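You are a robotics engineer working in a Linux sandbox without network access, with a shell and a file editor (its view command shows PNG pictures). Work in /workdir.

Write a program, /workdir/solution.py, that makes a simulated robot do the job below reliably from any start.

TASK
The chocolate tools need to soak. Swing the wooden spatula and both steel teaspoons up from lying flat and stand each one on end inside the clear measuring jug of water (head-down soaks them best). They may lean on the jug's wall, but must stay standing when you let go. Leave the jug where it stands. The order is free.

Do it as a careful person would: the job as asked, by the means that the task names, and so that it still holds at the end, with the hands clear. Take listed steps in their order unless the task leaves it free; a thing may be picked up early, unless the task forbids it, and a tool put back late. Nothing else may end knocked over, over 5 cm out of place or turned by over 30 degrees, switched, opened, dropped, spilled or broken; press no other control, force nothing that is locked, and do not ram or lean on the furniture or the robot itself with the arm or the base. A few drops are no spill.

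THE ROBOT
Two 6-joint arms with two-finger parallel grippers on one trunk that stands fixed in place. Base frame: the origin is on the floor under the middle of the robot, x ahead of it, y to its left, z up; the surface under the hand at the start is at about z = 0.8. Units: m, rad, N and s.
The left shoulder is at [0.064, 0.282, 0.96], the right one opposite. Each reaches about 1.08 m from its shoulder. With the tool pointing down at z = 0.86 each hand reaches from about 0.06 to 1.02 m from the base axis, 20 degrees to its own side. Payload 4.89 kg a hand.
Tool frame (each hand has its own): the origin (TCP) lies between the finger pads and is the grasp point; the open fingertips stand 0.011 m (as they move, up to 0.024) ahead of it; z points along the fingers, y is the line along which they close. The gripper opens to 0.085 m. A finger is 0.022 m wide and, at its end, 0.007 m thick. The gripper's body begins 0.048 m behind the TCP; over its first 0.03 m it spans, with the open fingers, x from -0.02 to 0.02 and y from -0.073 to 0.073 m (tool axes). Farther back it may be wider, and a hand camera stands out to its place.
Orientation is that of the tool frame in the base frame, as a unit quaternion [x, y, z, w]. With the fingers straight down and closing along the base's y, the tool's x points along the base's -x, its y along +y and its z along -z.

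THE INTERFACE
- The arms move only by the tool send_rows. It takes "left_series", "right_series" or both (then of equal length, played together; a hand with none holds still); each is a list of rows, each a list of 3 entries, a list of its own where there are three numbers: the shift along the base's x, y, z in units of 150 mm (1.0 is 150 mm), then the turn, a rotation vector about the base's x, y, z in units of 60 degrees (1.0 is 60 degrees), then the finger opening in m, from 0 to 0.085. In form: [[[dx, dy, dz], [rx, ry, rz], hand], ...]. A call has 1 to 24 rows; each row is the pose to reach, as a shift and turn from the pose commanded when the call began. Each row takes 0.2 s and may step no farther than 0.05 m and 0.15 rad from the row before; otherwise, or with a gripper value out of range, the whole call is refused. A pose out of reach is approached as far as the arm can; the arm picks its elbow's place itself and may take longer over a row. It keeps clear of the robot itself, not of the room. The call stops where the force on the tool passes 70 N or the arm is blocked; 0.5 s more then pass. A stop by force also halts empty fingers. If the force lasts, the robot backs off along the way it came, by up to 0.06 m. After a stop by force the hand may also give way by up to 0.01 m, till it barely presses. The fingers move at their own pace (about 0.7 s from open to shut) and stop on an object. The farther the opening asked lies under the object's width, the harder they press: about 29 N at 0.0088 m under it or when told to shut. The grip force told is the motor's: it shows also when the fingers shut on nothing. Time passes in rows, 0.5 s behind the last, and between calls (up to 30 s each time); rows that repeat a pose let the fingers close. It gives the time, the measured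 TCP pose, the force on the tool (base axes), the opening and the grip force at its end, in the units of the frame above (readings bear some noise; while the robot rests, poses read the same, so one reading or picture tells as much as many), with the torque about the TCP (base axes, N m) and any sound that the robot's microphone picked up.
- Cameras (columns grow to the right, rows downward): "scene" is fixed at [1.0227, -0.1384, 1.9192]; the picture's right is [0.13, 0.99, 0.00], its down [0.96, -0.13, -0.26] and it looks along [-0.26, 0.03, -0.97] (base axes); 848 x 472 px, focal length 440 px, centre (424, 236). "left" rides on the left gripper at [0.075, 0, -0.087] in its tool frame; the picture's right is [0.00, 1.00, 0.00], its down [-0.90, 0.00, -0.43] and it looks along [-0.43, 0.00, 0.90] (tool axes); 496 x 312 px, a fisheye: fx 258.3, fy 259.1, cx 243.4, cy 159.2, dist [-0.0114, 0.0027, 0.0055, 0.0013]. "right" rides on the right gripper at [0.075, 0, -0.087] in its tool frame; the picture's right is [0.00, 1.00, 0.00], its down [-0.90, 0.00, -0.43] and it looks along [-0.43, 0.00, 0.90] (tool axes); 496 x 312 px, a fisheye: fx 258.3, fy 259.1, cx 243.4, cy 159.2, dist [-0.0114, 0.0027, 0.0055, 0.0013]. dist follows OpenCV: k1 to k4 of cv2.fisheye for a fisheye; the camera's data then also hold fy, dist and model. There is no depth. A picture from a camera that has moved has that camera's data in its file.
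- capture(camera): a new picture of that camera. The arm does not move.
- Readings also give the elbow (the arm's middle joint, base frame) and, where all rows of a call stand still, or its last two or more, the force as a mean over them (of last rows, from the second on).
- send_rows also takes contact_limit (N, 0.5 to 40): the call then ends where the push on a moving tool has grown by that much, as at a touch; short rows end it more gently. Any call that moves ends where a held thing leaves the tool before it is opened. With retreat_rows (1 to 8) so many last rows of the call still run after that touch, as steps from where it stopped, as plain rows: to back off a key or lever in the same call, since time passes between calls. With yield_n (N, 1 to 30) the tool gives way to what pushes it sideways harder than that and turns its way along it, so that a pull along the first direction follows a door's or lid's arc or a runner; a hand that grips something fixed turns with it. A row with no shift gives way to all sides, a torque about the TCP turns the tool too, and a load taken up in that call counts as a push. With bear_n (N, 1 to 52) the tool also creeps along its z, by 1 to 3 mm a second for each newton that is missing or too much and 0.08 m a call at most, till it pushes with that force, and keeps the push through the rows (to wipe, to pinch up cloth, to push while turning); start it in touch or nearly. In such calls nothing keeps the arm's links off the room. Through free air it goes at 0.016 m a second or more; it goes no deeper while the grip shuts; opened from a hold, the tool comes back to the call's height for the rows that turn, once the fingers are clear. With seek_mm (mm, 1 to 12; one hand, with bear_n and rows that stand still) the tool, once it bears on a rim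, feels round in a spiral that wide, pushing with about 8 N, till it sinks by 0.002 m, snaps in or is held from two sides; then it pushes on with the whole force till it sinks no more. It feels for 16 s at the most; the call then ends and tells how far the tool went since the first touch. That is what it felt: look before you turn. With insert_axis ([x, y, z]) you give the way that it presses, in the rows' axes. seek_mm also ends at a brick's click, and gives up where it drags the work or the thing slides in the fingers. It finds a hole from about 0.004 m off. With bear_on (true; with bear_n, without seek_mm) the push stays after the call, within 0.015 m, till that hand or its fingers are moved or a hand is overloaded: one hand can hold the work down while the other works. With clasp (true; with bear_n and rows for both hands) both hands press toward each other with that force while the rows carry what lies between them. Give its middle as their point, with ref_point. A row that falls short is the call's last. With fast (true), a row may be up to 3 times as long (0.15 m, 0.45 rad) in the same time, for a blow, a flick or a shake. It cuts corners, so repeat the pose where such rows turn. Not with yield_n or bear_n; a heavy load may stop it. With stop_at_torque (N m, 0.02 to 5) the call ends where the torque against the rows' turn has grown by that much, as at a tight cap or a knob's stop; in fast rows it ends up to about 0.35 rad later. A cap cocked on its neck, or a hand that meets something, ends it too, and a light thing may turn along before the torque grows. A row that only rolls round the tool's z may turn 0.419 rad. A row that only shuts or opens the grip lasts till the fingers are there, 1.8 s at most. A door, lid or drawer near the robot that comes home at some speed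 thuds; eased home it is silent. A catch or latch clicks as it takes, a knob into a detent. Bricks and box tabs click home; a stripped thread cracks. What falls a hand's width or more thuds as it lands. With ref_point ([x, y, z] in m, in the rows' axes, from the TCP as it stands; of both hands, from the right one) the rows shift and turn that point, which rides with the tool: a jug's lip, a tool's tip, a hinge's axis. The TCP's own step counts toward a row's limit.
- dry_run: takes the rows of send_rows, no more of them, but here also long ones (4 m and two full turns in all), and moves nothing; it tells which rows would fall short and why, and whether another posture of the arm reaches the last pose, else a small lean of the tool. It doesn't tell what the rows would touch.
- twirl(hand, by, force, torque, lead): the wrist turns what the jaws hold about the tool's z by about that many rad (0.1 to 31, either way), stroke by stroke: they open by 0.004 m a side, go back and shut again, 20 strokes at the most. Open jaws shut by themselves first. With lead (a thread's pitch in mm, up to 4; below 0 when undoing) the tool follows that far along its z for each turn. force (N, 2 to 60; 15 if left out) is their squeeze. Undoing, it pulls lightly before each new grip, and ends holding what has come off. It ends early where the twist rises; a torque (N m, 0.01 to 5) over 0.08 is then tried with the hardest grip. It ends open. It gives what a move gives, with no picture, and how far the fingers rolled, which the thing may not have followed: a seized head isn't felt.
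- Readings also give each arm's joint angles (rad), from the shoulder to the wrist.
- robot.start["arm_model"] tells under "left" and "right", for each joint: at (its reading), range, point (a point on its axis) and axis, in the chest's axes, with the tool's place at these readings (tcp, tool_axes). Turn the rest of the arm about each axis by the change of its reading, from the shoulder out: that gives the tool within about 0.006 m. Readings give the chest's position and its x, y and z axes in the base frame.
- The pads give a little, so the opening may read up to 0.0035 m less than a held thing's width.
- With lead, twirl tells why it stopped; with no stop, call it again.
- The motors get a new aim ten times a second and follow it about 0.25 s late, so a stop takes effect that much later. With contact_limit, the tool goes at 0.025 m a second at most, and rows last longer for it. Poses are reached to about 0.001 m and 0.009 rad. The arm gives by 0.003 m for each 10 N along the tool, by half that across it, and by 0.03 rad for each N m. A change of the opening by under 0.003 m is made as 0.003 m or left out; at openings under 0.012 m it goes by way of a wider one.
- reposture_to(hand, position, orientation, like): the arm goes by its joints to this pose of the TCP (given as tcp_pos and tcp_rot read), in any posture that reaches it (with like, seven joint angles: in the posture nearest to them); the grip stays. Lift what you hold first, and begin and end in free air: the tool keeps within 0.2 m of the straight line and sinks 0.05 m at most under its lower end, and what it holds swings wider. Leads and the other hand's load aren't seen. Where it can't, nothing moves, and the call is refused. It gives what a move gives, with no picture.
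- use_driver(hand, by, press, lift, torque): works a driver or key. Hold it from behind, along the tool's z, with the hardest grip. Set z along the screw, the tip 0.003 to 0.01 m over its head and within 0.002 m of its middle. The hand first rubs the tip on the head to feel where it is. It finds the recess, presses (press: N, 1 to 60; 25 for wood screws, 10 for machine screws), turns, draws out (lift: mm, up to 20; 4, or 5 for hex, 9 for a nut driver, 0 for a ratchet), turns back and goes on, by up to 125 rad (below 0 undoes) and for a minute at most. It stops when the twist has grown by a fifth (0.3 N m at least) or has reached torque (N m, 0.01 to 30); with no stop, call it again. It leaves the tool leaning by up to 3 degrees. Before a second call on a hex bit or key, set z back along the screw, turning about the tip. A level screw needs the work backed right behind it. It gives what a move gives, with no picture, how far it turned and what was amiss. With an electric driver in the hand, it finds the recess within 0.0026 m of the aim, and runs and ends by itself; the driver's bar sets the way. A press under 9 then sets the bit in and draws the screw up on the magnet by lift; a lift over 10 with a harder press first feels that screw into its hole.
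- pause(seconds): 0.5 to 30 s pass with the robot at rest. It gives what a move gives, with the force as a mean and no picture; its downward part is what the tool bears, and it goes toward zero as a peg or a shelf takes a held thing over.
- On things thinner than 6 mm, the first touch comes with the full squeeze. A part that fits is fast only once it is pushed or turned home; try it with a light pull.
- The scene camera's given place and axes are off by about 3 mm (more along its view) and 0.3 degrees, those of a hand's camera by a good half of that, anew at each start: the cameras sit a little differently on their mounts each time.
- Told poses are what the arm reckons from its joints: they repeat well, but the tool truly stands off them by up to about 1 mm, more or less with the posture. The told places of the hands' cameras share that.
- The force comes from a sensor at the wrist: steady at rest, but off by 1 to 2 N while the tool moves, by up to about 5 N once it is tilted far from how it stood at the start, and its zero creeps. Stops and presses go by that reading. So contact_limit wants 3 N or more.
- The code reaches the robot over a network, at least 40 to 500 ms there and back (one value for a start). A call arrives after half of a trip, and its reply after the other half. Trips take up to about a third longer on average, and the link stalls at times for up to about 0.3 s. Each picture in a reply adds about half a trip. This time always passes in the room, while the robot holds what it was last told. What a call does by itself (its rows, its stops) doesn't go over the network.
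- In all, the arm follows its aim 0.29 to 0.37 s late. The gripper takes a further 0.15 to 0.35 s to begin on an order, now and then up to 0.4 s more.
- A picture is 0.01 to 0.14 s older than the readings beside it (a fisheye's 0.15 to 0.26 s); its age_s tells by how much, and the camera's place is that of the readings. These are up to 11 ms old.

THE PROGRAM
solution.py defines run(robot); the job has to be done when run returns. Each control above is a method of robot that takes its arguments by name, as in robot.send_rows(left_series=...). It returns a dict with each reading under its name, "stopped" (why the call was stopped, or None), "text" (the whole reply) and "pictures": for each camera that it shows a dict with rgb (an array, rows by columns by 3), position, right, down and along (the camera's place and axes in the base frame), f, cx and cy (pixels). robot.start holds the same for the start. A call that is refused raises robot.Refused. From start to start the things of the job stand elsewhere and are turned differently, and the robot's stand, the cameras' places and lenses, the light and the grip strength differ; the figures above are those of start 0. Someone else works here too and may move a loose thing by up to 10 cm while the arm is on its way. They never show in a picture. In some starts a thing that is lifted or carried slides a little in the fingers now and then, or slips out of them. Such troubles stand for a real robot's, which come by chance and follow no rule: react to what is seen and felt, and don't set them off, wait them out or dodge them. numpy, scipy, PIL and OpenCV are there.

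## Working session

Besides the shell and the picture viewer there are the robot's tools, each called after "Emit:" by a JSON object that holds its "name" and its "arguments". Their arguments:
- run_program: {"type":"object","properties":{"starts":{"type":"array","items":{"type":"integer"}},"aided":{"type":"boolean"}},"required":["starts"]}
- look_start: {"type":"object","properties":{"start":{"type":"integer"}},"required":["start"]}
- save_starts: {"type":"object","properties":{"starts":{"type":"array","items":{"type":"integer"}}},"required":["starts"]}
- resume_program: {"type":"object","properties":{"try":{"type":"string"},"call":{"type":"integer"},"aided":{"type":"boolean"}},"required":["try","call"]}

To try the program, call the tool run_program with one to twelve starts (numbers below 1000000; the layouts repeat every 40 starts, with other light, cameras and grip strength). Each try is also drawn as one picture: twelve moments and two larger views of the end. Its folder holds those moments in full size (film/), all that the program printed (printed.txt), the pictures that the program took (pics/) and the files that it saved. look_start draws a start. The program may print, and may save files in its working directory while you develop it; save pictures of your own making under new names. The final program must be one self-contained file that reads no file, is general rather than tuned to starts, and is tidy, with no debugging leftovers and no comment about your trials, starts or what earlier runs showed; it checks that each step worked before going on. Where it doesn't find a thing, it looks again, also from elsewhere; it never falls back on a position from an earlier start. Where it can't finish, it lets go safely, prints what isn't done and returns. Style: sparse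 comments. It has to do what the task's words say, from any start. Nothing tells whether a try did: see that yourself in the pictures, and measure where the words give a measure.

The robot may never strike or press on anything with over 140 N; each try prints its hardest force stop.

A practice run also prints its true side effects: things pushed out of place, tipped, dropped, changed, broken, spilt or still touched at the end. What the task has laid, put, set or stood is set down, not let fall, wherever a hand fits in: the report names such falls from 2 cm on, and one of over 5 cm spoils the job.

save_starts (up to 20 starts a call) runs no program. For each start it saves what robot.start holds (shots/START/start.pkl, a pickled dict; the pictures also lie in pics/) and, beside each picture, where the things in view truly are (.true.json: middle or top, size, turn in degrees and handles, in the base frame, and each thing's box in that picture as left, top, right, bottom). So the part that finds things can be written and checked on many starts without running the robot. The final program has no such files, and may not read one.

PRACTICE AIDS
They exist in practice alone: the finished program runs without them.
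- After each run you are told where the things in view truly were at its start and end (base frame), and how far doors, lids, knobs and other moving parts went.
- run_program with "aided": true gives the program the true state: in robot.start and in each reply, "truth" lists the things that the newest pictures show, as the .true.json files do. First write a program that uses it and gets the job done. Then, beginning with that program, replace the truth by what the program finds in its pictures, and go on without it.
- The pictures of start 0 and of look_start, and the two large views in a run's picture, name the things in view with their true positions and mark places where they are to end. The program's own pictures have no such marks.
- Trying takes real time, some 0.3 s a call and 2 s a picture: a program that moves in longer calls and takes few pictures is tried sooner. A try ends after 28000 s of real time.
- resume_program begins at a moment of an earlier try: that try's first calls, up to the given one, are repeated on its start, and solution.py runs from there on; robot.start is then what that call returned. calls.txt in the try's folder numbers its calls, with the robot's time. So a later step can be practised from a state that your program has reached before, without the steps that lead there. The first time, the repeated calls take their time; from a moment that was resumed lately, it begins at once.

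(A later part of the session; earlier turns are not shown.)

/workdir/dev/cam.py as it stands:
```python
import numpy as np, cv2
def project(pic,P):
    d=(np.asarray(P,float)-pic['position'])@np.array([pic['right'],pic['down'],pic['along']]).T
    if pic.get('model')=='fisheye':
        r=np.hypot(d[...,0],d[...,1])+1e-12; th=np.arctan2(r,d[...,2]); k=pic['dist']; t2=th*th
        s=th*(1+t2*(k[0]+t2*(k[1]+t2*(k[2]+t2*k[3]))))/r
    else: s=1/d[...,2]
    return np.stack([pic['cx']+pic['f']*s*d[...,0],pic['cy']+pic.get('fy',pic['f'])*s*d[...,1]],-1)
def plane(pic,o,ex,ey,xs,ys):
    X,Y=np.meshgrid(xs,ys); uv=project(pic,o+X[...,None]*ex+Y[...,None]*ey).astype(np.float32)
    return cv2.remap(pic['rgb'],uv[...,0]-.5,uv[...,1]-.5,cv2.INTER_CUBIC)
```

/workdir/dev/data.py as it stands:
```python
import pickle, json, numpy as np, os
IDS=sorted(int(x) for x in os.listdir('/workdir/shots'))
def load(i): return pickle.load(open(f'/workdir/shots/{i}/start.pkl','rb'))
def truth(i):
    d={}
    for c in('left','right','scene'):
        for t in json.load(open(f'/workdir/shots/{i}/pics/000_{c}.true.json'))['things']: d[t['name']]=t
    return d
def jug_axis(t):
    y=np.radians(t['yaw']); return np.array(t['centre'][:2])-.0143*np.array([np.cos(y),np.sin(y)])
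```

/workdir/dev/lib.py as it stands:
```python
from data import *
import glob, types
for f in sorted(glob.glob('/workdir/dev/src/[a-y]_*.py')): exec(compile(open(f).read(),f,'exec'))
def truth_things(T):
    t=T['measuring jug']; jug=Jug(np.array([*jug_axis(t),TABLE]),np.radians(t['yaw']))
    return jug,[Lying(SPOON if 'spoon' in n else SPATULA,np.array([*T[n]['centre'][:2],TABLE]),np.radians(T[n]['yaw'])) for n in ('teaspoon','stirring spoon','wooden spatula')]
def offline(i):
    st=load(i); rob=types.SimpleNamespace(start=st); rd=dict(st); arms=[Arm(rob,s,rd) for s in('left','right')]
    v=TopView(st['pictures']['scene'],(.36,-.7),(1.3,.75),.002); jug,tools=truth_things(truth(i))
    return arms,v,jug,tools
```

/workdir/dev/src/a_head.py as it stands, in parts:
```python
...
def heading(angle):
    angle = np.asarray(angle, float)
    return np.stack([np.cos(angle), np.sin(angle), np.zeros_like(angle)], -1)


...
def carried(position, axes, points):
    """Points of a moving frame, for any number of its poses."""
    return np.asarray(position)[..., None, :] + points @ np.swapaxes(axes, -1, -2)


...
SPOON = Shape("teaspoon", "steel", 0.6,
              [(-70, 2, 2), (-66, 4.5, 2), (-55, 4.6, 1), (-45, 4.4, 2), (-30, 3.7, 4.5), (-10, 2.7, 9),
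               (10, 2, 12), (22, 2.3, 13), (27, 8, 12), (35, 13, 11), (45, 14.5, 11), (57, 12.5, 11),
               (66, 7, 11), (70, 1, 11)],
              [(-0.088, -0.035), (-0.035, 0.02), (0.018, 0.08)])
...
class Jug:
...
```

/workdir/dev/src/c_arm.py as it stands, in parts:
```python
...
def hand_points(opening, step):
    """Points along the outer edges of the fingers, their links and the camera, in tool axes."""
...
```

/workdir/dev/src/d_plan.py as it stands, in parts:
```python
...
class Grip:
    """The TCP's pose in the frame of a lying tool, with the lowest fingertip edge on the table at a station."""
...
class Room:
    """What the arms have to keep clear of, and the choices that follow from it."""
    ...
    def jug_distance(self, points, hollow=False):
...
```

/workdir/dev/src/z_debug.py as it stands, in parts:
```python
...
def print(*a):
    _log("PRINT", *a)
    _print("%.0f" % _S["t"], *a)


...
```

```bash
cd /workdir/runs/009_start4; cut -c1-250 log.txt | head -150
```

```text
   1.2 PIC 1 scene survey L[0.835, 0.155, 0.807] y-39 t0 z[0.8, 0.814] J[0.689, -0.153, 0.872] y-140 t0 z[0.8, 0.945] R[0.994, -0.214, 0.807] y32 t0 z[0.8, 0.814] W[0.667, 0.146, 0.806] y-75 t0 z[0.8, 0.811]
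   1.2 FIND_JUG [jug(0.702 -0.145 y222 s0.67), jug(0.888 -0.630 y0 s0.21)] 0.2s
   1.2 FIND_TOOLS [spatula(0.668 0.145 y-75 s0.72), spatula(1.101 0.404 y-86 s0.41), spatula(0.388 -0.324 y90 s0.36), spatula(0.534 -0.045 y95 s0.31)] 3.4s
   1.2 FIND_TOOLS [teaspoon(0.995 -0.215 y33 s0.86), teaspoon(0.835 0.154 y-39 s0.82), teaspoon(1.168 0.566 y-176 s0.54), teaspoon(1.264 0.435 y-94 s0.51)] 2.7s
  11.2   rows survey/look_at_jug/go/park l 12 [0.4839, 0.5987, 1.1804] gap 0.0852 F [0.8, 0.0, -0.5]  
  13.8   rows survey/look_at_jug/go r 8 [0.739, -0.1287, 1.0997] gap 0.0852 F [0.0, -0.2, 0.9]  
  15.1 PIC 2 right survey/look_at_jug L[0.835, 0.155, 0.807] y-39 t0 z[0.8, 0.814] J[0.689, -0.153, 0.872] y-140 t0 z[0.8, 0.945] R[0.994, -0.214, 0.807] y32 t0 z[0.8, 0.814] W[0.667, 0.146, 0.806] y-75 t0 z[0.8, 0.811]
  15.1 FIND_JUG [jug(0.700 -0.145 y288 s0.73), jug(0.723 -0.173 y0 s0.07)] 0.1s
  15.1 SURVEY [spatula(0.668 0.145 y-75 s0.72), teaspoon(0.995 -0.215 y33 s0.86), teaspoon(0.835 0.154 y-39 s0.82)] 27.3s
  15.1 PLAN [1.239, pick(right u-0.030 tilt55 rev0 skew10 c0.85), None] 0.3s
  20.9   rows pick_up/go r 20 [0.9398, -0.1951, 0.9565] gap 0.0852 F [2.1, -0.8, -0.4]  
  23.2   rows pick_up/go r 7 [0.9593, -0.2398, 0.9228] gap 0.0852 F [1.7, -0.8, -0.4]  
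  24.5 PIC 3 right pick_up/look_at L[0.835, 0.155, 0.807] y-39 t0 z[0.8, 0.814] J[0.689, -0.153, 0.872] y-140 t0 z[0.8, 0.945] R[0.994, -0.214, 0.807] y32 t0 z[0.8, 0.814] W[0.667, 0.146, 0.806] y-75 t0 z[0.8, 0.811]
  24.5 FIND_TOOLS [teaspoon(0.994 -0.215 y32 s0.86), teaspoon(1.107 -0.027 y-114 s0.33), teaspoon(1.064 -0.166 y-143 s0.29), teaspoon(1.043 -0.081 y179 s0.28)] 1.5s
  28.4   rows pick_up r 2 [0.9588, -0.2395, 0.8635] gap 0.03 F [1.2, -1.1, 0.3]  
  29.8 PIC 4 right pick_up/look_at L[0.835, 0.155, 0.807] y-39 t0 z[0.8, 0.814] J[0.689, -0.153, 0.872] y-140 t0 z[0.8, 0.945] R[0.994, -0.214, 0.807] y32 t0 z[0.8, 0.814] W[0.667, 0.146, 0.806] y-75 t0 z[0.8, 0.811]
  29.8 FIND_TOOLS [teaspoon(0.995 -0.214 y32 s0.83), teaspoon(0.829 -0.033 y-60 s0.34), teaspoon(1.009 -0.238 y65 s0.33), teaspoon(1.075 -0.169 y-153 s0.29)] 2.5s
  32.8   rows pick_up/pinch r 1 [0.9589, -0.2396, 0.8476] gap 0.03 F [1.9, -0.9, 0.6]  
  35.1   rows pick_up/pinch r 2 [0.9595, -0.239, 0.8228] gap 0.03 F [3.8, -0.4, 1.1] stopped in row 2 (right hand): the force on the tool changed by as much as was asked; the commanded pose now l 
  36.3   rows pick_up/pinch r 1 [0.9594, -0.2389, 0.8229] gap 0.03 F [3.3, -0.6, 0.3]  
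  38.0   rows pick_up/pinch r 1 [0.9594, -0.239, 0.8233] gap 0.008 F [2.7, -0.8, 1.6]  
  39.5   rows pick_up/pinch r 3 [0.9592, -0.2391, 0.8529] gap 0.008 F [1.4, -1.2, -0.2]  
  41.1   rows pick_up/pinch r 3 [0.9595, -0.2389, 0.9224] gap 0.008 F [2.0, -1.3, -0.8]  
  42.4 PIC 5 right pick_up/pinch L[0.835, 0.155, 0.807] y-39 t0 z[0.8, 0.814] J[0.689, -0.153, 0.872] y-140 t0 z[0.8, 0.945] R[0.992, -0.211, 0.907] y40 t5 z[0.898, 0.915] W[0.667, 0.146, 0.806] y-75 t0 z[0.8, 0.811]
  42.4 STAND stand(side0 [ 0.7121 -0.1452  0.9197] c0.39) 0.0s
  47.9   rows put_in/go r 20 [0.7448, -0.148, 1.0963] gap 0.0076 F [0.9, 0.4, -0.4]  
  49.6   rows put_in/go r 4 [0.7127, -0.1452, 1.092] gap 0.0076 F [1.2, -0.2, 0.1]  
  50.9 PIC 6 right put_in L[0.835, 0.155, 0.807] y-39 t0 z[0.8, 0.814] J[0.689, -0.153, 0.872] y-140 t0 z[0.8, 0.945] R[0.718, -0.145, 1.051] y-180 t75 z[0.981, 1.12] W[0.667, 0.146, 0.806] y-75 t0 z[0.8, 0.811]
  52.6 PIC 7 scene put_in L[0.835, 0.155, 0.807] y-39 t0 z[0.8, 0.814] J[0.689, -0.153, 0.872] y-140 t0 z[0.8, 0.945] R[0.718, -0.145, 1.051] y-180 t75 z[0.981, 1.12] W[0.667, 0.146, 0.806] y-75 t0 z[0.8, 0.811]
  61.6   rows put_in r 10 [0.7124, -0.1451, 0.9122] gap 0.0076 F [1.0, 0.4, 1.4] stopped in row 10 (right hand): the force on the tool changed by as much as was asked; the commanded pose now  
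  62.9 PIC 8 scene put_in L[0.835, 0.155, 0.807] y-39 t0 z[0.8, 0.814] J[0.689, -0.153, 0.872] y-140 t0 z[0.8, 0.945] R[0.717, -0.145, 0.871] y-179 t75 z[0.802, 0.94] W[0.667, 0.146, 0.806] y-75 t0 z[0.8, 0.811]
  64.7 PIC 9 right put_in L[0.835, 0.155, 0.807] y-39 t0 z[0.8, 0.814] J[0.689, -0.153, 0.872] y-140 t0 z[0.8, 0.945] R[0.717, -0.145, 0.871] y-179 t75 z[0.802, 0.94] W[0.667, 0.146, 0.806] y-75 t0 z[0.8, 0.811]
  66.3   rows put_in r 1 [0.7118, -0.1452, 0.9131] gap 0.0076 F [1.0, 0.6, 0.8]  
  67.9   rows put_in r 1 [0.7118, -0.1452, 0.9132] gap 0.0184 F [1.2, 0.5, 0.5]  
  69.2 PIC 10 right put_in L[0.835, 0.155, 0.807] y-39 t0 z[0.8, 0.814] J[0.689, -0.153, 0.872] y-140 t0 z[0.8, 0.945] R[0.725, -0.145, 0.868] y-179 t68 z[0.801, 0.936] W[0.667, 0.146, 0.806] y-75 t0 z[0.8, 0.811]
  71.4   rows put_in r 4 [0.7023, -0.1449, 0.9712] gap 0.0184 F [1.0, 0.1, 0.0]  
  73.0   rows put_in r 3 [0.7023, -0.1451, 1.0514] gap 0.0184 F [0.1, 0.0, -0.4]  
  74.3 PIC 11 right put_in L[0.835, 0.155, 0.807] y-39 t0 z[0.8, 0.814] J[0.689, -0.153, 0.872] y-140 t0 z[0.8, 0.945] R[0.725, -0.145, 0.868] y-179 t68 z[0.801, 0.936] W[0.667, 0.146, 0.806] y-75 t0 z[0.8, 0.811]
  78.8   rows park r 15 [0.4829, -0.5996, 1.1799] gap 0.0852 F [-0.6, 0.8, 0.0]  
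  80.1 PIC 12 scene survey L[0.835, 0.155, 0.807] y-39 t0 z[0.8, 0.814] J[0.689, -0.153, 0.872] y-140 t0 z[0.8, 0.945] R[0.725, -0.145, 0.868] y-179 t68 z[0.801, 0.936] W[0.667, 0.146, 0.806] y-75 t0 z[0.8, 0.811]
  80.1 FIND_JUG [jug(0.700 -0.145 y222 s0.66), jug(0.888 -0.631 y0 s0.21)] 0.1s
  80.1 FIND_TOOLS [spatula(0.668 0.145 y-75 s0.72), spatula(1.101 0.404 y-86 s0.41), spatula(0.388 -0.324 y90 s0.36), spatula(0.388 0.092 y1 s0.32)] 2.9s
  80.1 FIND_TOOLS [teaspoon(0.835 0.154 y-39 s0.83), teaspoon(1.108 0.437 y96 s0.55), teaspoon(1.170 0.566 y-176 s0.54), teaspoon(1.264 0.436 y-94 s0.50)] 2.5s
  80.1 SURVEY [spatula(0.668 0.145 y-75 s0.72), teaspoon(0.835 0.154 y-39 s0.83)] 8.3s
  80.1 PLAN [0.585, pick(left u-0.030 tilt55 rev0 skew0 c0.13), None] 0.1s
  91.3   rows pick_up/go l 20 [0.8016, 0.1805, 0.9232] gap 0.0852 F [1.7, 0.1, -0.7]  
  92.6 PIC 13 left pick_up/look_at L[0.835, 0.155, 0.807] y-39 t0 z[0.8, 0.814] J[0.689, -0.153, 0.872] y-140 t0 z[0.8, 0.945] R[0.725, -0.145, 0.868] y-179 t68 z[0.801, 0.936] W[0.667, 0.146, 0.806] y-75 t0 z[0.8, 0.811]
  92.6 FIND_TOOLS [teaspoon(0.835 0.155 y-39 s0.76), teaspoon(0.832 0.012 y90 s0.31), teaspoon(0.904 0.094 y137 s0.31), teaspoon(0.780 0.200 y-37 s0.31)] 1.4s
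  96.7   rows pick_up l 3 [0.801, 0.1832, 0.8631] gap 0.03 F [1.4, 0.1, -1.6]  
  98.0 PIC 14 left pick_up/look_at L[0.835, 0.155, 0.807] y-39 t0 z[0.8, 0.814] J[0.689, -0.153, 0.872] y-140 t0 z[0.8, 0.945] R[0.725, -0.145, 0.868] y-179 t68 z[0.801, 0.936] W[0.667, 0.146, 0.806] y-75 t0 z[0.8, 0.811]
  98.0 FIND_TOOLS [teaspoon(0.836 0.155 y-39 s0.76), teaspoon(0.832 0.013 y90 s0.32), teaspoon(1.013 0.310 y-174 s0.30), teaspoon(0.905 0.095 y137 s0.29)] 1.4s
 101.0   rows pick_up/pinch l 1 [0.8025, 0.1815, 0.8477] gap 0.03 F [1.4, -0.4, -1.9]  
 103.3   rows pick_up/pinch l 2 [0.8023, 0.1817, 0.8224] gap 0.03 F [1.4, -0.7, -0.4] stopped in row 2 (left hand): the force on the tool changed by as much as was asked; the commanded pose now li 
 104.4   rows pick_up/pinch l 1 [0.8023, 0.1817, 0.8225] gap 0.03 F [1.2, -0.7, -0.9]  
 106.2   rows pick_up/pinch l 1 [0.8021, 0.1815, 0.8228] gap 0.008 F [0.8, 0.1, -1.3]  
 107.8   rows pick_up/pinch l 3 [0.8021, 0.1815, 0.8524] gap 0.008 F [1.0, -0.6, -2.2]  
 109.3   rows pick_up/pinch l 3 [0.8019, 0.1816, 0.9233] gap 0.008 F [1.0, -0.2, -2.1]  
 110.6 PIC 15 left pick_up/pinch L[0.835, 0.155, 0.907] y-40 t1 z[0.9, 0.915] J[0.689, -0.153, 0.872] y-140 t0 z[0.8, 0.945] R[0.725, -0.145, 0.868] y-179 t68 z[0.801, 0.936] W[0.667, 0.146, 0.806] y-75 t0 z[0.8, 0.811]
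 110.6 STAND stand(side255 [ 0.6954 -0.161   0.9214] c0.45) 0.0s
 114.5   rows put_in/go l 20 [0.8255, 0.0546, 1.0076] gap 0.0 F [1.7, -0.3, -1.8] stopped in row 14 (left hand): the held thing left the tool; the commanded pose is now the measured one 
 114.5 PRINT Trying again: the left hand did not arrive (stopped in row 14 (left hand): the held thing left the tool; the commanded pose is now the measured one)
 119.5   rows park l 20 [0.4837, 0.5985, 1.1799] gap 0.0852 F [1.3, 0.2, -0.1]  
 120.8 PIC 16 scene survey L[0.833, 0.098, 0.807] y-55 t13 z[0.797, 0.818] J[0.689, -0.153, 0.872] y-140 t0 z[0.8, 0.945] R[0.725, -0.145, 0.868] y-179 t68 z[0.801, 0.936] W[0.667, 0.146, 0.806] y-75 t0 z[0.8, 0.811]
 120.8 FIND_JUG [jug(0.700 -0.145 y222 s0.65), jug(0.888 -0.630 y0 s0.21)] 0.1s
 120.8 FIND_TOOLS [spatula(0.668 0.145 y-75 s0.71), spatula(1.101 0.405 y-86 s0.42), spatula(0.388 -0.324 y90 s0.37), spatula(0.388 0.092 y0 s0.32)] 3.1s
 120.8 FIND_TOOLS [teaspoon(0.832 0.097 y-54 s0.67), teaspoon(1.108 0.434 y97 s0.55), teaspoon(1.170 0.566 y-176 s0.54), teaspoon(1.264 0.436 y-94 s0.50)] 2.5s
 120.8 SURVEY [spatula(0.668 0.145 y-75 s0.71), teaspoon(0.832 0.097 y-54 s0.67)] 9.3s
 120.8 PLAN [0.585, pick(left u-0.030 tilt55 rev0 skew0 c0.13), None] 0.1s
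 132.0   rows pick_up/go l 19 [0.8061, 0.1335, 0.9228] gap 0.0852 F [1.6, 0.6, -1.5]  
 133.3 PIC 17 left pick_up/look_at L[0.833, 0.098, 0.807] y-55 t13 z[0.797, 0.818] J[0.689, -0.153, 0.872] y-140 t0 z[0.8, 0.945] R[0.725, -0.145, 0.868] y-179 t68 z[0.801, 0.936] W[0.667, 0.146, 0.806] y-75 t0 z[0.8, 0.811]
 133.3 FIND_TOOLS [teaspoon(0.834 0.097 y-55 s0.68), teaspoon(0.971 -0.070 y169 s0.36), teaspoon(0.895 -0.070 y172 s0.36), teaspoon(0.886 0.023 y125 s0.34)] 1.1s
 137.1   rows pick_up l 3 [0.8088, 0.1331, 0.8637] gap 0.0296 F [0.6, -0.5, -0.9]  
 138.6 PIC 18 left pick_up/look_at L[0.833, 0.098, 0.807] y-55 t13 z[0.797, 0.818] J[0.689, -0.153, 0.872] y-140 t0 z[0.8, 0.945] R[0.725, -0.145, 0.868] y-179 t68 z[0.801, 0.936] W[0.667, 0.146, 0.806] y-75 t0 z[0.8, 0.811]
 138.6 FIND_TOOLS [teaspoon(0.833 0.097 y-54 s0.68), teaspoon(0.969 -0.067 y166 s0.35), teaspoon(0.887 0.021 y125 s0.31), teaspoon(0.997 0.070 y-174 s0.26)] 1.4s
 141.6   rows pick_up/pinch l 1 [0.8083, 0.1312, 0.847] gap 0.0296 F [0.7, 0.3, -0.6]  
 143.8   rows pick_up/pinch l 2 [0.808, 0.1315, 0.8222] gap 0.0296 F [1.2, -0.4, -0.2] stopped in row 2 (left hand): the force on the tool changed by as much as was asked; the commanded pose now li 
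 145.0   rows pick_up/pinch l 1 [0.808, 0.1314, 0.8223] gap 0.0296 F [1.0, 0.1, -0.9]  
 146.5   rows pick_up/pinch l 1 [0.8081, 0.1316, 0.8226] gap 0.0076 F [1.4, 0.0, -1.3]  
 148.1   rows pick_up/pinch l 3 [0.808, 0.1316, 0.8529] gap 0.0076 F [1.1, -0.2, -1.1]  
 149.6   rows pick_up/pinch l 3 [0.8079, 0.1315, 0.9226] gap 0.0076 F [1.1, 0.1, -2.0]  
 150.9 PIC 19 left pick_up/pinch L[0.832, 0.098, 0.907] y-56 t13 z[0.896, 0.918] J[0.689, -0.153, 0.872] y-140 t0 z[0.8, 0.945] R[0.725, -0.145, 0.868] y-179 t68 z[0.801, 0.936] W[0.667, 0.146, 0.806] y-75 t0 z[0.8, 0.811]
 150.9 STAND stand(side255 [ 0.6954 -0.161   0.9214] c0.45) 0.0s
 156.4   rows put_in/go l 20 [0.7881, -0.0495, 1.0583] gap 0.0076 F [1.2, -0.5, -0.9]  
 160.3   rows put_in/go l 15 [0.6954, -0.1613, 1.0945] gap 0.0076 F [0.5, 0.2, -0.2]  
 161.6 PIC 20 left put_in L[0.693, -0.172, 1.052] y53 t85 z[0.981, 1.123] J[0.689, -0.153, 0.872] y-140 t0 z[0.8, 0.945] R[0.725, -0.145, 0.868] y-179 t68 z[0.801, 0.936] W[0.667, 0.146, 0.806] y-75 t0 z[0.8, 0.811]
 163.4 PIC 21 scene put_in L[0.693, -0.172, 1.052] y53 t85 z[0.981, 1.123] J[0.689, -0.153, 0.872] y-140 t0 z[0.8, 0.945] R[0.725, -0.145, 0.868] y-179 t68 z[0.801, 0.936] W[0.667, 0.146, 0.806] y-75 t0 z[0.8, 0.811]
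 172.3   rows put_in l 10 [0.6953, -0.1615, 0.9154] gap 0.0028 F [1.7, 0.9, -0.1] stopped in row 10 (left hand): the force on the tool changed by as much as was asked; the commanded pose now l 
 173.6 PIC 22 scene put_in L[0.696, -0.173, 0.874] y26 t99 z[0.802, 0.945] J[0.689, -0.153, 0.872] y-140 t0 z[0.8, 0.945] R[0.706, -0.141, 0.856] y143 t50 z[0.796, 0.915] W[0.667, 0.146, 0.806] y-75 t0 z[0.8, 0.811]
 175.3 PIC 23 left put_in L[0.696, -0.173, 0.873] y27 t99 z[0.802, 0.945] J[0.689, -0.153, 0.872] y-140 t0 z[0.8, 0.945] R[0.706, -0.141, 0.856] y143 t50 z[0.796, 0.915] W[0.667, 0.146, 0.806] y-75 t0 z[0.8, 0.811]
 176.9   rows put_in l 1 [0.6957, -0.1613, 0.9172] gap 0.0028 F [1.3, 0.6, -0.2]  
 178.5   rows put_in l 1 [0.6957, -0.1613, 0.9172] gap 0.018 F [1.1, 0.8, 0.2]  
 179.8 PIC 24 left put_in L[0.688, -0.177, 0.871] y27 t104 z[0.8, 0.942] J[0.689, -0.153, 0.872] y-140 t0 z[0.8, 0.945] R[0.706, -0.141, 0.856] y143 t50 z[0.796, 0.915] W[0.667, 0.146, 0.806] y-75 t0 z[0.8, 0.811]
 182.0   rows put_in l 4 [0.6991, -0.1464, 0.9728] gap 0.018 F [0.1, 0.9, -0.9]  
 183.5   rows put_in l 3 [0.6996, -0.1466, 1.0529] gap 0.018 F [0.7, -0.1, -0.7]  
 184.8 PIC 25 left put_in L[0.688, -0.177, 0.871] y27 t104 z[0.8, 0.942] J[0.689, -0.153, 0.872] y-140 t0 z[0.8, 0.945] R[0.706, -0.141, 0.856] y143 t50 z[0.796, 0.915] W[0.667, 0.146, 0.806] y-75 t0 z[0.8, 0.811]
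 190.2   rows park l 20 [0.595, 0.5188, 1.1775] gap 0.0852 F [1.3, 0.3, -1.2]  
 192.1   rows park l 5 [0.4847, 0.599, 1.1799] gap 0.0852 F [1.0, 0.3, -0.1]  
 193.4 PIC 26 scene survey L[0.688, -0.177, 0.871] y27 t104 z[0.8, 0.942] J[0.689, -0.153, 0.872] y-140 t0 z[0.8, 0.945] R[0.706, -0.141, 0.856] y143 t50 z[0.796, 0.915] W[0.667, 0.146, 0.806] y-75 t0 z[0.8, 0.811]
 193.4 FIND_JUG [jug(0.700 -0.146 y222 s0.61), jug(0.888 -0.630 y0 s0.21)] 0.1s
 193.4 FIND_TOOLS [spatula(0.668 0.146 y-75 s0.71), spatula(1.101 0.404 y-86 s0.40), spatula(0.391 -0.324 y87 s0.35), spatula(0.659 0.181 y106 s0.32)] 2.7s
 193.4 SURVEY [spatula(0.668 0.146 y-75 s0.71)] 6.5s
 193.4 PLAN [0.154, pick(left u-0.040 tilt40 rev0 skew0 c0.00), None] 0.1s
 200.7   rows pick_up/go l 14 [0.655, 0.1916, 0.9659] gap 0.0852 F [1.1, 0.0, -0.6]  
 202.0 PIC 27 left pick_up/look_at L[0.688, -0.177, 0.871] y27 t104 z[0.8, 0.942] J[0.689, -0.153, 0.872] y-140 t0 z[0.8, 0.945] R[0.706, -0.141, 0.856] y143 t50 z[0.796, 0.915] W[0.667, 0.146, 0.806] y-75 t0 z[0.8, 0.811]
 202.0 FIND_TOOLS [spatula(0.668 0.148 y-75 s0.60), spatula(0.658 0.187 y105 s0.29), spatula(0.675 0.120 y-75 s0.24), spatula(0.729 -0.077 y111 s0.20)] 1.9s
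 206.8   rows pick_up l 4 [0.6564, 0.1933, 0.8655] gap 0.0296 F [1.2, -0.3, 0.3]  
 208.0 PIC 28 left pick_up/look_at L[0.688, -0.177, 0.871] y27 t104 z[0.8, 0.942] J[0.689, -0.153, 0.872] y-140 t0 z[0.8, 0.945] R[0.706, -0.141, 0.856] y143 t50 z[0.796, 0.915] W[0.667, 0.146, 0.806] y-75 t0 z[0.8, 0.811]
 208.0 FIND_TOOLS [spatula(0.669 0.146 y-75 s0.60), spatula(0.667 0.041 y83 s0.28), spatula(0.680 0.113 y-73 s0.25), spatula(0.678 -0.033 y100 s0.24)] 2.0s
 211.7   rows pick_up/pinch l 1 [0.6568, 0.191, 0.8507] gap 0.0296 F [1.5, -0.1, 0.2]  
 214.1   rows pick_up/pinch l 2 [0.6565, 0.1912, 0.8249] gap 0.0296 F [0.7, -0.5, 1.8] stopped in row 2 (left hand): the force on the tool changed by as much as was asked; the commanded pose now li 
 215.2   rows pick_up/pinch l 1 [0.6565, 0.1912, 0.825] gap 0.0296 F [0.8, -0.3, 1.0]  
 217.0   rows pick_up/pinch l 1 [0.6567, 0.1913, 0.8253] gap 0.012 F [1.9, 0.3, 1.9]  
 218.5   rows pick_up/pinch l 3 [0.6559, 0.1907, 0.8556] gap 0.012 F [1.4, -0.3, -1.5]  
 220.5   rows pick_up/pinch l 5 [0.6567, 0.191, 0.9652] gap 0.0116 F [1.0, 0.1, -1.3]  
 221.8 PIC 29 left pick_up/pinch L[0.688, -0.177, 0.871] y27 t104 z[0.8, 0.942] J[0.689, -0.153, 0.872] y-140 t0 z[0.8, 0.945] R[0.706, -0.141, 0.856] y143 t50 z[0.796, 0.915] W[0.669, 0.146, 0.944] y-75 t6 z[0.932, 0.956]
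 221.8 STAND stand(side120 [ 0.6646 -0.0846  0.9954] c0.15) 0.0s
 227.2   rows put_in/go l 20 [0.6695, -0.0059, 1.1445] gap 0.0116 F [1.3, 0.1, -1.1]  
 229.6   rows put_in/go l 7 [0.6636, -0.0849, 1.1682] gap 0.0116 F [1.5, 0.3, -1.2]  
 230.9 PIC 30 left put_in L[0.688, -0.177, 0.871] y27 t104 z[0.8, 0.942] J[0.689, -0.153, 0.872] y-140 t0 z[0.8, 0.945] R[0.706, -0.141, 0.856] y143 t50 z[0.796, 0.915] W[0.679, -0.11, 1.127] y-60 t102 z[0.98, 1.274]
 232.6 PIC 31 scene put_in L[0.688, -0.177, 0.871] y27 t104 z[0.8, 0.942] J[0.689, -0.153, 0.872] y-140 t0 z[0.8, 0.945] R[0.706, -0.141, 0.856] y143 t50 z[0.796, 0.915] W[0.679, -0.11, 1.127] y-60 t102 z[0.98, 1.274]
 239.8   rows put_in l 10 [0.6648, -0.084, 1.0334] gap 0.0116 F [1.1, -0.6, 0.3] stopped in row 8 (left hand): the force on the tool changed by as much as was asked; the commanded pose now li 
 241.1 PIC 32 scene put_in L[0.688, -0.177, 0.871] y27 t104 z[0.8, 0.942] J[0.689, -0.153, 0.872] y-140 t0 z[0.8, 0.945] R[0.706, -0.141, 0.856] y143 t50 z[0.796, 0.915] W[0.679, -0.107, 0.992] y-60 t100 z[0.844, 1.14]
 243.0 PIC 33 left put_in L[0.688, -0.177, 0.871] y27 t104 z[0.8, 0.942] J[0.689, -0.153, 0.872] y-140 t0 z[0.8, 0.945] R[0.706, -0.141, 0.856] y143 t50 z[0.796, 0.915] W[0.679, -0.107, 0.992] y-60 t100 z[0.844, 1.14]
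 245.4   rows put_in l 5 [0.6643, -0.0853, 1.1684] gap 0.0116 F [1.5, -0.7, -1.5]  
 245.4 PRINT Trying again: the spatula did not meet the jug's floor
 250.5   rows park l 20 [0.5348, 0.5737, 1.1746] gap 0.0848 F [1.2, 0.4, -1.2]  
 251.9   rows park l 2 [0.4843, 0.599, 1.1797] gap 0.0848 F [0.6, -0.1, -0.5]  
 253.2 PIC 34 scene survey L[0.692, -0.147, 0.854] y-37 t138 z[0.801, 0.906] J[0.689, -0.153, 0.872] y-140 t0 z[0.8, 0.945] R[0.703, -0.146, 0.857] y157 t80 z[0.795, 0.918] W[0.702, -0.183, 0.93] y89 t59 z[0.798, 1.062]
 253.2 FIND_JUG [jug(0.700 -0.145 y222 s0.52), jug(0.656 -0.141 y0 s0.22)] 0.1s
 253.2 FIND_TOOLS [spatula(1.100 0.405 y-86 s0.41), spatula(0.388 -0.324 y90 s0.37), spatula(0.388 0.092 y0 s0.32), spatula(0.653 -0.229 y68 s0.32)] 2.3s
 253.2 SURVEY [spatula(1.100 0.405 y-86 s0.41)] 6.4s
 253.2 PLAN [3.276, pick(left u0.030 tilt56 rev0 skew50 c2.39), spatula(0.684 0.400 y60 s1.00)] 0.8s
 261.9   rows pick_up/go l 20 [1.0315, 0.427, 0.9635] gap 0.0848 F [0.8, 0.1, -1.4]  
 263.2 PIC 35 left pick_up/look_at L[0.692, -0.147, 0.854] y-37 t138 z[0.801, 0.906] J[0.689, -0.153, 0.872] y-140 t0 z[0.8, 0.945] R[0.703, -0.146, 0.857] y157 t80 z[0.795, 0.918] W[0.702, -0.183, 0.93] y89 t59 z[0.798, 1.062]
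 263.2 FIND_TOOLS [spatula(1.108 0.366 y-85 s0.39), spatula(1.104 0.454 y-92 s0.20), spatula(1.216 0.369 y3 s0.19), spatula(1.214 0.574 y4 s0.18)] 1.9s
 263.2 PRINT Trying again: the spatula is not where it seemed
 270.6   rows park l 20 [0.4837, 0.5993, 1.1802] gap 0.0848 F [0.7, 0.5, -1.3]  
 271.9 PIC 36 scene survey L[0.692, -0.147, 0.854] y-37 t138 z[0.801, 0.906] J[0.689, -0.153, 0.872] y-140 t0 z[0.8, 0.945] R[0.703, -0.146, 0.857] y157 t80 z[0.795, 0.918] W[0.702, -0.183, 0.93] y89 t59 z[0.798, 1.062]
 271.9 FIND_JUG [jug(0.700 -0.145 y222 s0.52), jug(0.656 -0.142 y0 s0.21)] 0.1s
 271.9 FIND_TOOLS [spatula(1.101 0.404 y-86 s0.41), spatula(0.388 -0.324 y90 s0.37), spatula(0.654 -0.227 y68 s0.33), spatula(0.388 0.091 y1 s0.32)] 2.8s
 271.9 SURVEY [spatula(1.101 0.404 y-86 s0.41)] 7.1s
 271.9 PLAN [3.270, pick(left u0.030 tilt56 rev0 skew50 c2.38), spatula(0.684 0.400 y60 s1.00)] 0.9s
 281.4   rows pick_up/go l 20 [1.0315, 0.4259, 0.9629] gap 0.0848 F [1.5, -0.3, -1.4]  
 282.6 PIC 37 left pick_up/look_at L[0.692, -0.147, 0.854] y-37 t138 z[0.801, 0.906] J[0.689, -0.153, 0.872] y-140 t0 z[0.8, 0.945] R[0.703, -0.146, 0.857] y157 t80 z[0.795, 0.918] W[0.702, -0.183, 0.93] y89 t59 z[0.798, 1.062]
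 282.6 FIND_TOOLS [spatula(1.104 0.458 y-91 s0.22), spatula(1.217 0.370 y3 s0.20), spatula(1.215 0.575 y1 s0.20), spatula(1.135 0.359 y15 s0.17)] 2.0s
 282.6 PRINT Trying again: the spatula is not where it seemed
 290.3   rows park l 20 [0.4833, 0.5989, 1.1801] gap 0.0848 F [1.1, 0.4, -0.6]  
 291.6 PIC 38 scene survey L[0.692, -0.147, 0.854] y-37 t138 z[0.801, 0.906] J[0.689, -0.153, 0.872] y-140 t0 z[0.8, 0.945] R[0.703, -0.146, 0.857] y157 t80 z[0.795, 0.918] W[0.702, -0.183, 0.93] y89 t59 z[0.798, 1.062]
 291.6 FIND_JUG [jug(0.700 -0.145 y222 s0.52), jug(0.656 -0.141 y0 s0.22)] 0.1s
 291.6 FIND_TOOLS [spatula(1.101 0.404 y-86 s0.42), spatula(0.388 -0.324 y90 s0.37), spatula(0.653 -0.227 y68 s0.33), spatula(0.388 0.092 y1 s0.32)] 2.7s
```

View /workdir/runs/009_start4/film.png

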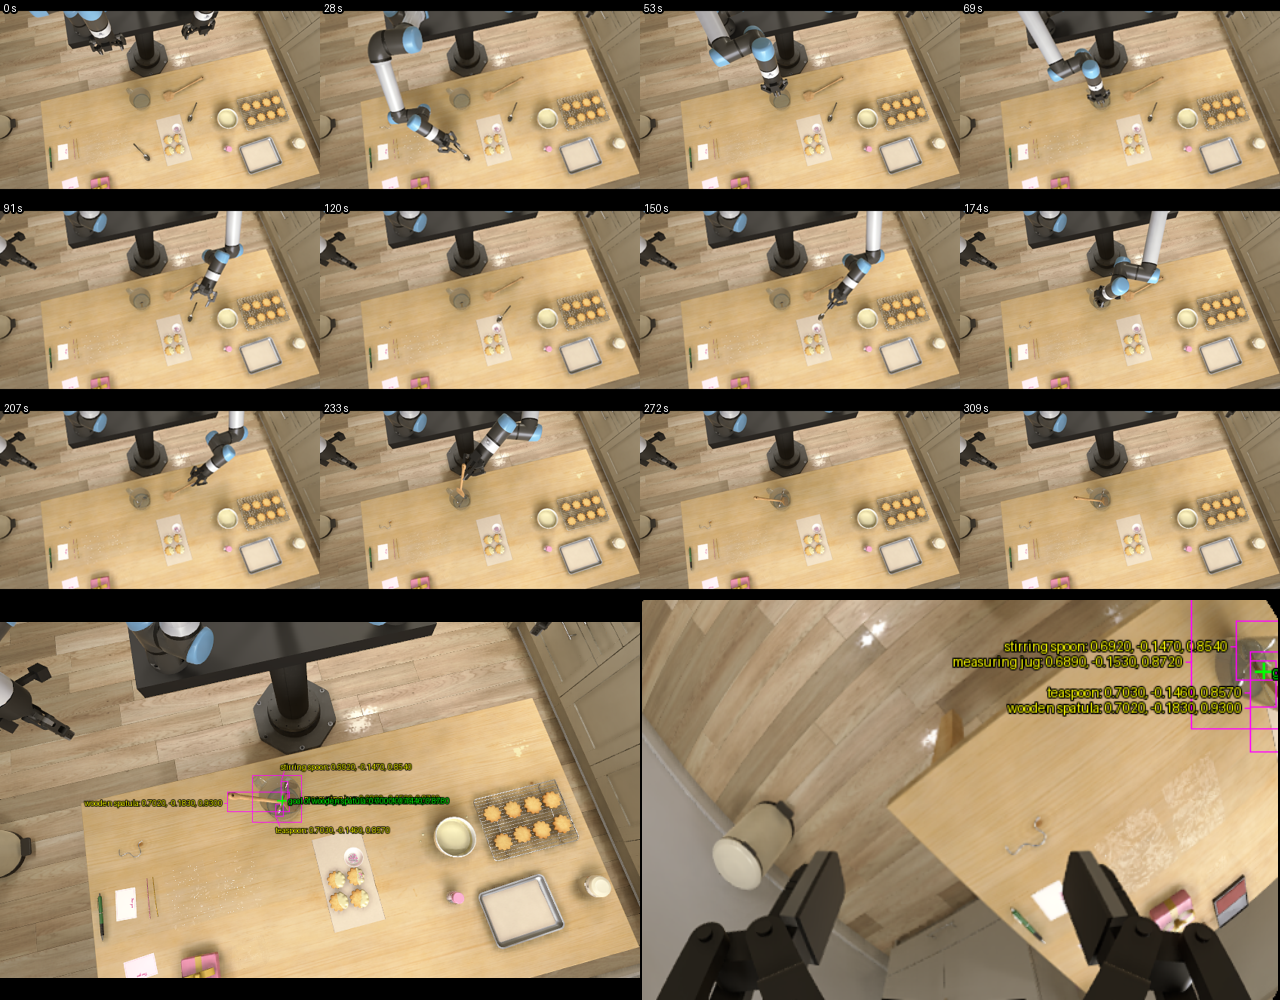

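```bash
cd /workdir/dev; cat > sheet.py <<'EOF'
import sys,pickle,numpy as np,cv2
from PIL import Image
from cam import project
run=sys.argv[1]; out=[]
import glob
run=glob.glob(f'/workdir/runs/{run}*')[0]
for n in sys.argv[2:]:
    d=pickle.load(open(f'{run}/c{int(n):03d}.pkl','rb')); im=d['picture']['rgb']
    if d['camera']=='scene':
        p=d['picture']; c=np.array(d['truth']['J']['centre']) if 'J' in d['truth'] else np.array([.72,-.14,.87]); v=c-p['position']; z=v@p['along']
        u,w=int(p['cx']+p['f']*(v@p['right'])/z),int(p['cy']+p['f']*(v@p['down'])/z)
        im=cv2.resize(im[max(0,w-52):w+52,max(0,u-83):u+83],(496,312),interpolation=cv2.INTER_CUBIC)
    im=im.copy(); cv2.putText(im,f"{n} {d['tag']}",(4,14),0,.45,(255,0,0),1); out.append(im)
while len(out)%3: out.append(out[0]*0)
Image.fromarray(np.vstack([np.hstack(out[i:i+3]) for i in range(0,len(out),3)])).save('z.png')
EOF
python sheet.py 009 2 5 6 7 9 11 19 20 23 25 26 30
```

```text
(no output)
```

View /workdir/dev/z.png

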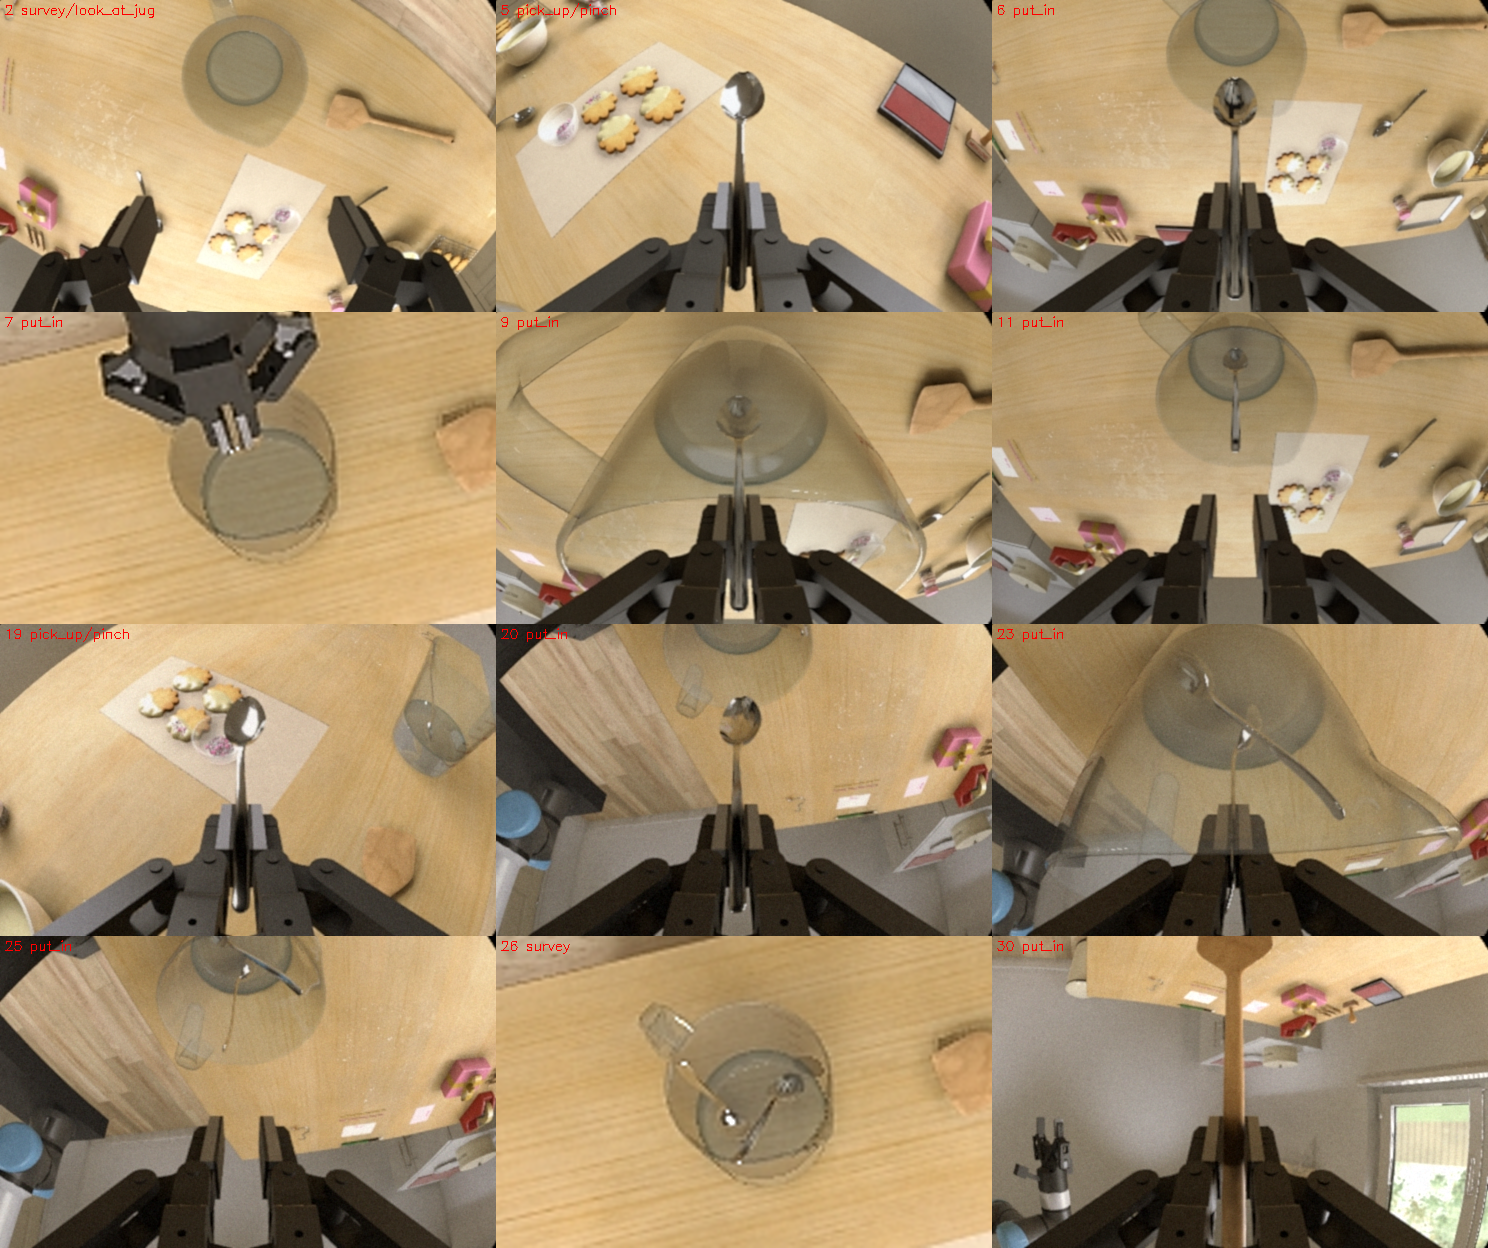

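```bash
cd /workdir/dev; export OMP_NUM_THREADS=1 OPENBLAS_NUM_THREADS=1
cat > t2.py <<'EOF'
from lib import *
arms,v,jug,tools=offline(4); room=Room(v,Jug(jug.position,np.pi/2),tools,[])
for station in (-.03,-.036):
  for tilt in (45,50,55,58):
    g=Grip(SPOON,station,np.radians(tilt)); print('u',station,'tilt',tilt)
    for foot in (.016,.02,.024,.028):
        s='   foot %.3f '%foot
        for lean in (0,3,6,9,12):
            turn=Rotation.from_euler('ZYX',[np.pi,np.pi/2-np.radians(lean),0]).as_matrix()
            o=jug.position+[foot,0,.007]-turn@SPOON.tip
            P=hand_points(.016,.002); pts=carried(o+turn@g.position,turn@g.axes,P)
            d=room.jug_distance(pts,True); k=d.argmin(); top=(o+turn@[-.07,0,.002]-jug.position)[0]
            s+=' | l%d %4.1f z%3.0f top%2.0f'%(lean,d[k]*1000,P[k,2]*1000,top*1000)
        print(s)
EOF
python t2.py
```

```text
u -0.03 tilt 45
   foot 0.016  | l0 -0.8 z-36 top25 | l3 -1.0 z-41 top32 | l6 -0.1 z-46 top40 | l9  2.5 z-46 top47 | l12  3.4 z 24 top54
   foot 0.020  | l0 -1.4 z-40 top29 | l3 -1.4 z-45 top36 | l6  0.5 z-46 top44 | l9  3.5 z-46 top51 | l12 -0.5 z 24 top58
   foot 0.024  | l0 -1.0 z-43 top33 | l3 -1.1 z-46 top40 | l6  1.3 z-48 top48 | l9  0.7 z 24 top55 | l12 -1.4 z 18 top62
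   foot 0.028  | l0 -1.4 z-45 top37 | l3 -0.7 z-48 top44 | l6  1.8 z 24 top52 | l9 -1.3 z 21 top59 | l12 -1.5 z 11 top66
u -0.03 tilt 50
   foot 0.016  | l0 -1.4 z-40 top25 | l3  0.4 z-43 top32 | l6  3.8 z-43 top40 | l9  6.8 z-43 top47 | l12  3.3 z 24 top54
   foot 0.020  | l0 -0.9 z-43 top29 | l3  1.6 z-43 top36 | l6  5.0 z-45 top44 | l9  4.5 z 24 top51 | l12 -0.5 z 24 top58
   foot 0.024  | l0 -0.8 z-45 top33 | l3  2.5 z-45 top40 | l6  5.6 z 24 top48 | l9  0.7 z 24 top55 | l12 -1.4 z 16 top62
   foot 0.028  | l0  0.5 z-46 top37 | l3  3.7 z-46 top44 | l6  1.8 z 24 top52 | l9 -1.3 z 20 top59 | l12 -1.4 z  9 top66
u -0.03 tilt 55
   foot 0.016  | l0  0.7 z-40 top25 | l3  4.8 z-40 top32 | l6  8.0 z-40 top40 | l9  8.2 z 24 top47 | l12  3.3 z 24 top54
   foot 0.020  | l0  2.2 z-41 top29 | l3  5.9 z-41 top36 | l6  8.9 z-41 top44 | l9  4.5 z 24 top51 | l12 -0.5 z 24 top58
   foot 0.024  | l0  3.5 z-41 top33 | l3  7.0 z-41 top40 | l6  5.6 z 24 top48 | l9  0.7 z 24 top55 | l12 -1.3 z 15 top62
   foot 0.028  | l0  4.5 z-43 top37 | l3  6.8 z 24 top44 | l6  1.8 z 24 top52 | l9 -1.4 z 20 top59 | l12 -1.3 z  7 top66
u -0.03 tilt 58
   foot 0.016  | l0  3.5 z-38 top25 | l3  7.3 z-38 top32 | l6 10.2 z-38 top40 | l9  8.2 z 24 top47 | l12  3.3 z 24 top54
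   foot 0.020  | l0  4.8 z-40 top29 | l3  8.4 z-40 top36 | l6  9.4 z 24 top44 | l9  4.5 z 24 top51 | l12 -0.5 z 24 top58
   foot 0.024  | l0  6.1 z-40 top33 | l3  9.2 z-40 top40 | l6  5.6 z 24 top48 | l9  0.7 z 24 top55 | l12 -1.3 z 15 top62
   foot 0.028  | l0  7.1 z-41 top37 | l3  6.8 z 24 top44 | l6  1.8 z 24 top52 | l9 -1.4 z 18 top59 | l12 -1.3 z  5 top66
u -0.036 tilt 45
   foot 0.016  | l0 -1.3 z-38 top25 | l3 -0.2 z-41 top32 | l6  3.7 z-41 top40 | l9  6.8 z-43 top47 | l12  2.7 z 24 top54
   foot 0.020  | l0 -0.8 z-40 top29 | l3  1.0 z-43 top36 | l6  4.7 z-43 top44 | l9  4.1 z 24 top51 | l12 -1.2 z 24 top58
   foot 0.024  | l0 -1.5 z-43 top33 | l3  2.3 z-43 top40 | l6  5.6 z 24 top48 | l9  0.3 z 24 top55 | l12 -1.3 z 16 top62
   foot 0.028  | l0 -0.5 z-45 top37 | l3  3.2 z-45 top44 | l6  1.8 z 24 top52 | l9 -1.3 z 20 top59 | l12 -1.0 z  9 top66
u -0.036 tilt 50
   foot 0.016  | l0  0.2 z-38 top25 | l3  4.5 z-40 top32 | l6  8.1 z-40 top40 | l9  7.9 z 24 top47 | l12  2.7 z 24 top54
   foot 0.020  | l0  1.6 z-40 top29 | l3  5.7 z-40 top36 | l6  9.0 z-40 top44 | l9  4.1 z 24 top51 | l12 -1.2 z 24 top58
   foot 0.024  | l0  3.0 z-41 top33 | l3  6.8 z-41 top40 | l6  5.6 z 24 top48 | l9  0.3 z 24 top55 | l12 -1.2 z 15 top62
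   foot 0.028  | l0  4.2 z-41 top37 | l3  7.1 z 24 top44 | l6  1.8 z 24 top52 | l9 -1.3 z 20 top59 | l12 -1.1 z  7 top66
u -0.036 tilt 55
   foot 0.016  | l0  4.9 z-36 top25 | l3  8.8 z-36 top32 | l6 11.9 z-36 top40 | l9  7.9 z 24 top47 | l12  2.7 z 24 top54
   foot 0.020  | l0  6.4 z-36 top29 | l3 10.0 z-38 top36 | l6  9.3 z 24 top44 | l9  4.1 z 24 top51 | l12 -1.2 z 24 top58
   foot 0.024  | l0  7.5 z-38 top33 | l3 10.8 z 24 top40 | l6  5.6 z 24 top48 | l9  0.3 z 24 top55 | l12 -1.1 z 13 top62
   foot 0.028  | l0  8.7 z-40 top37 | l3  7.1 z 24 top44 | l6  1.8 z 24 top52 | l9 -1.5 z 18 top59 | l12 -1.5 z  5 top66
u -0.036 tilt 58
   foot 0.016  | l0  7.5 z-35 top25 | l3 11.2 z-35 top32 | l6 13.1 z 24 top40 | l9  7.9 z 24 top47 | l12  2.7 z 24 top54
   foot 0.020  | l0  8.9 z-36 top29 | l3 12.3 z-35 top36 | l6  9.3 z 24 top44 | l9  4.1 z 24 top51 | l12 -1.2 z 24 top58
   foot 0.024  | l0 10.0 z-36 top33 | l3 10.8 z 24 top40 | l6  5.6 z 24 top48 | l9  0.3 z 24 top55 | l12 -1.4 z 13 top62
   foot 0.028  | l0 11.1 z-36 top37 | l3  7.1 z 24 top44 | l6  1.7 z 24 top52 | l9 -1.4 z 16 top59 | l12 -1.4 z  3 top66
```

```bash
cd /workdir/dev; export OMP_NUM_THREADS=1 OPENBLAS_NUM_THREADS=1
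cat > t2.py <<'EOF'
from lib import *
arms,v,jug,tools=offline(4); room=Room(v,Jug(jug.position,np.pi/2),tools,[])
def pose(side,foot,lean):
    turn=Rotation.from_euler('ZYX',[side+np.pi,np.pi/2-np.radians(lean),0]).as_matrix()
    return jug.position+foot*heading(side)+[0,0,.006]-turn@SPOON.tip,turn
for station,tilt in ((-.03,55),(-.034,55),(-.034,58)):
    g=Grip(SPOON,station,np.radians(tilt)); print('u',station,'tilt',tilt)
    o,turn=pose(0,.024,4); P=hand_points(.016,.002); pts=carried(o+turn@g.position,turn@g.axes,P)
    d=room.jug_distance(pts,True); k=d.argmin(); print('  rim',d[k].round(4),P[k],(pts[k]-jug.position).round(3))
    s=''
    for D in range(60,181,10):
        o2,t2=pose(np.radians(D),.024,10); q=carried(o2,t2,SPOON.points)
        s+=' %d:%.0f/%.0f'%(D,1000*distance.cdist(pts,q).min(),1000*distance.cdist(carried(o,turn,SPOON.points),q).min())
    print(s,(q[:2].mean(0)-jug.position).round(3))
EOF
python t2.py
```

```text
u -0.03 tilt 55
  rim 0.0073 [ 0.0135  -0.05    -0.04294] [-0.014 -0.05   0.15 ]
 60:15/3 70:15/8 80:18/13 90:14/18 100:9/23 110:10/28 120:15/32 130:23/36 140:29/40 150:30/43 160:32/46 170:35/48 180:38/48 [-0.057  0.     0.142]
u -0.034 tilt 55
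  rim 0.0089 [-0.011   -0.0155   0.02445] [ 0.042 -0.016  0.109]
 60:16/3 70:17/8 80:20/13 90:15/18 100:12/23 110:13/28 120:18/32 130:25/36 140:31/40 150:32/43 160:34/46 170:37/48 180:40/48 [-0.057  0.     0.142]
u -0.034 tilt 58
  rim 0.0089 [-0.011   -0.0155   0.02445] [ 0.042 -0.016  0.109]
 60:16/3 70:18/8 80:20/13 90:15/18 100:14/23 110:16/28 120:21/32 130:28/36 140:34/40 150:36/43 160:38/46 170:40/48 180:41/48 [-0.057  0.     0.142]
```

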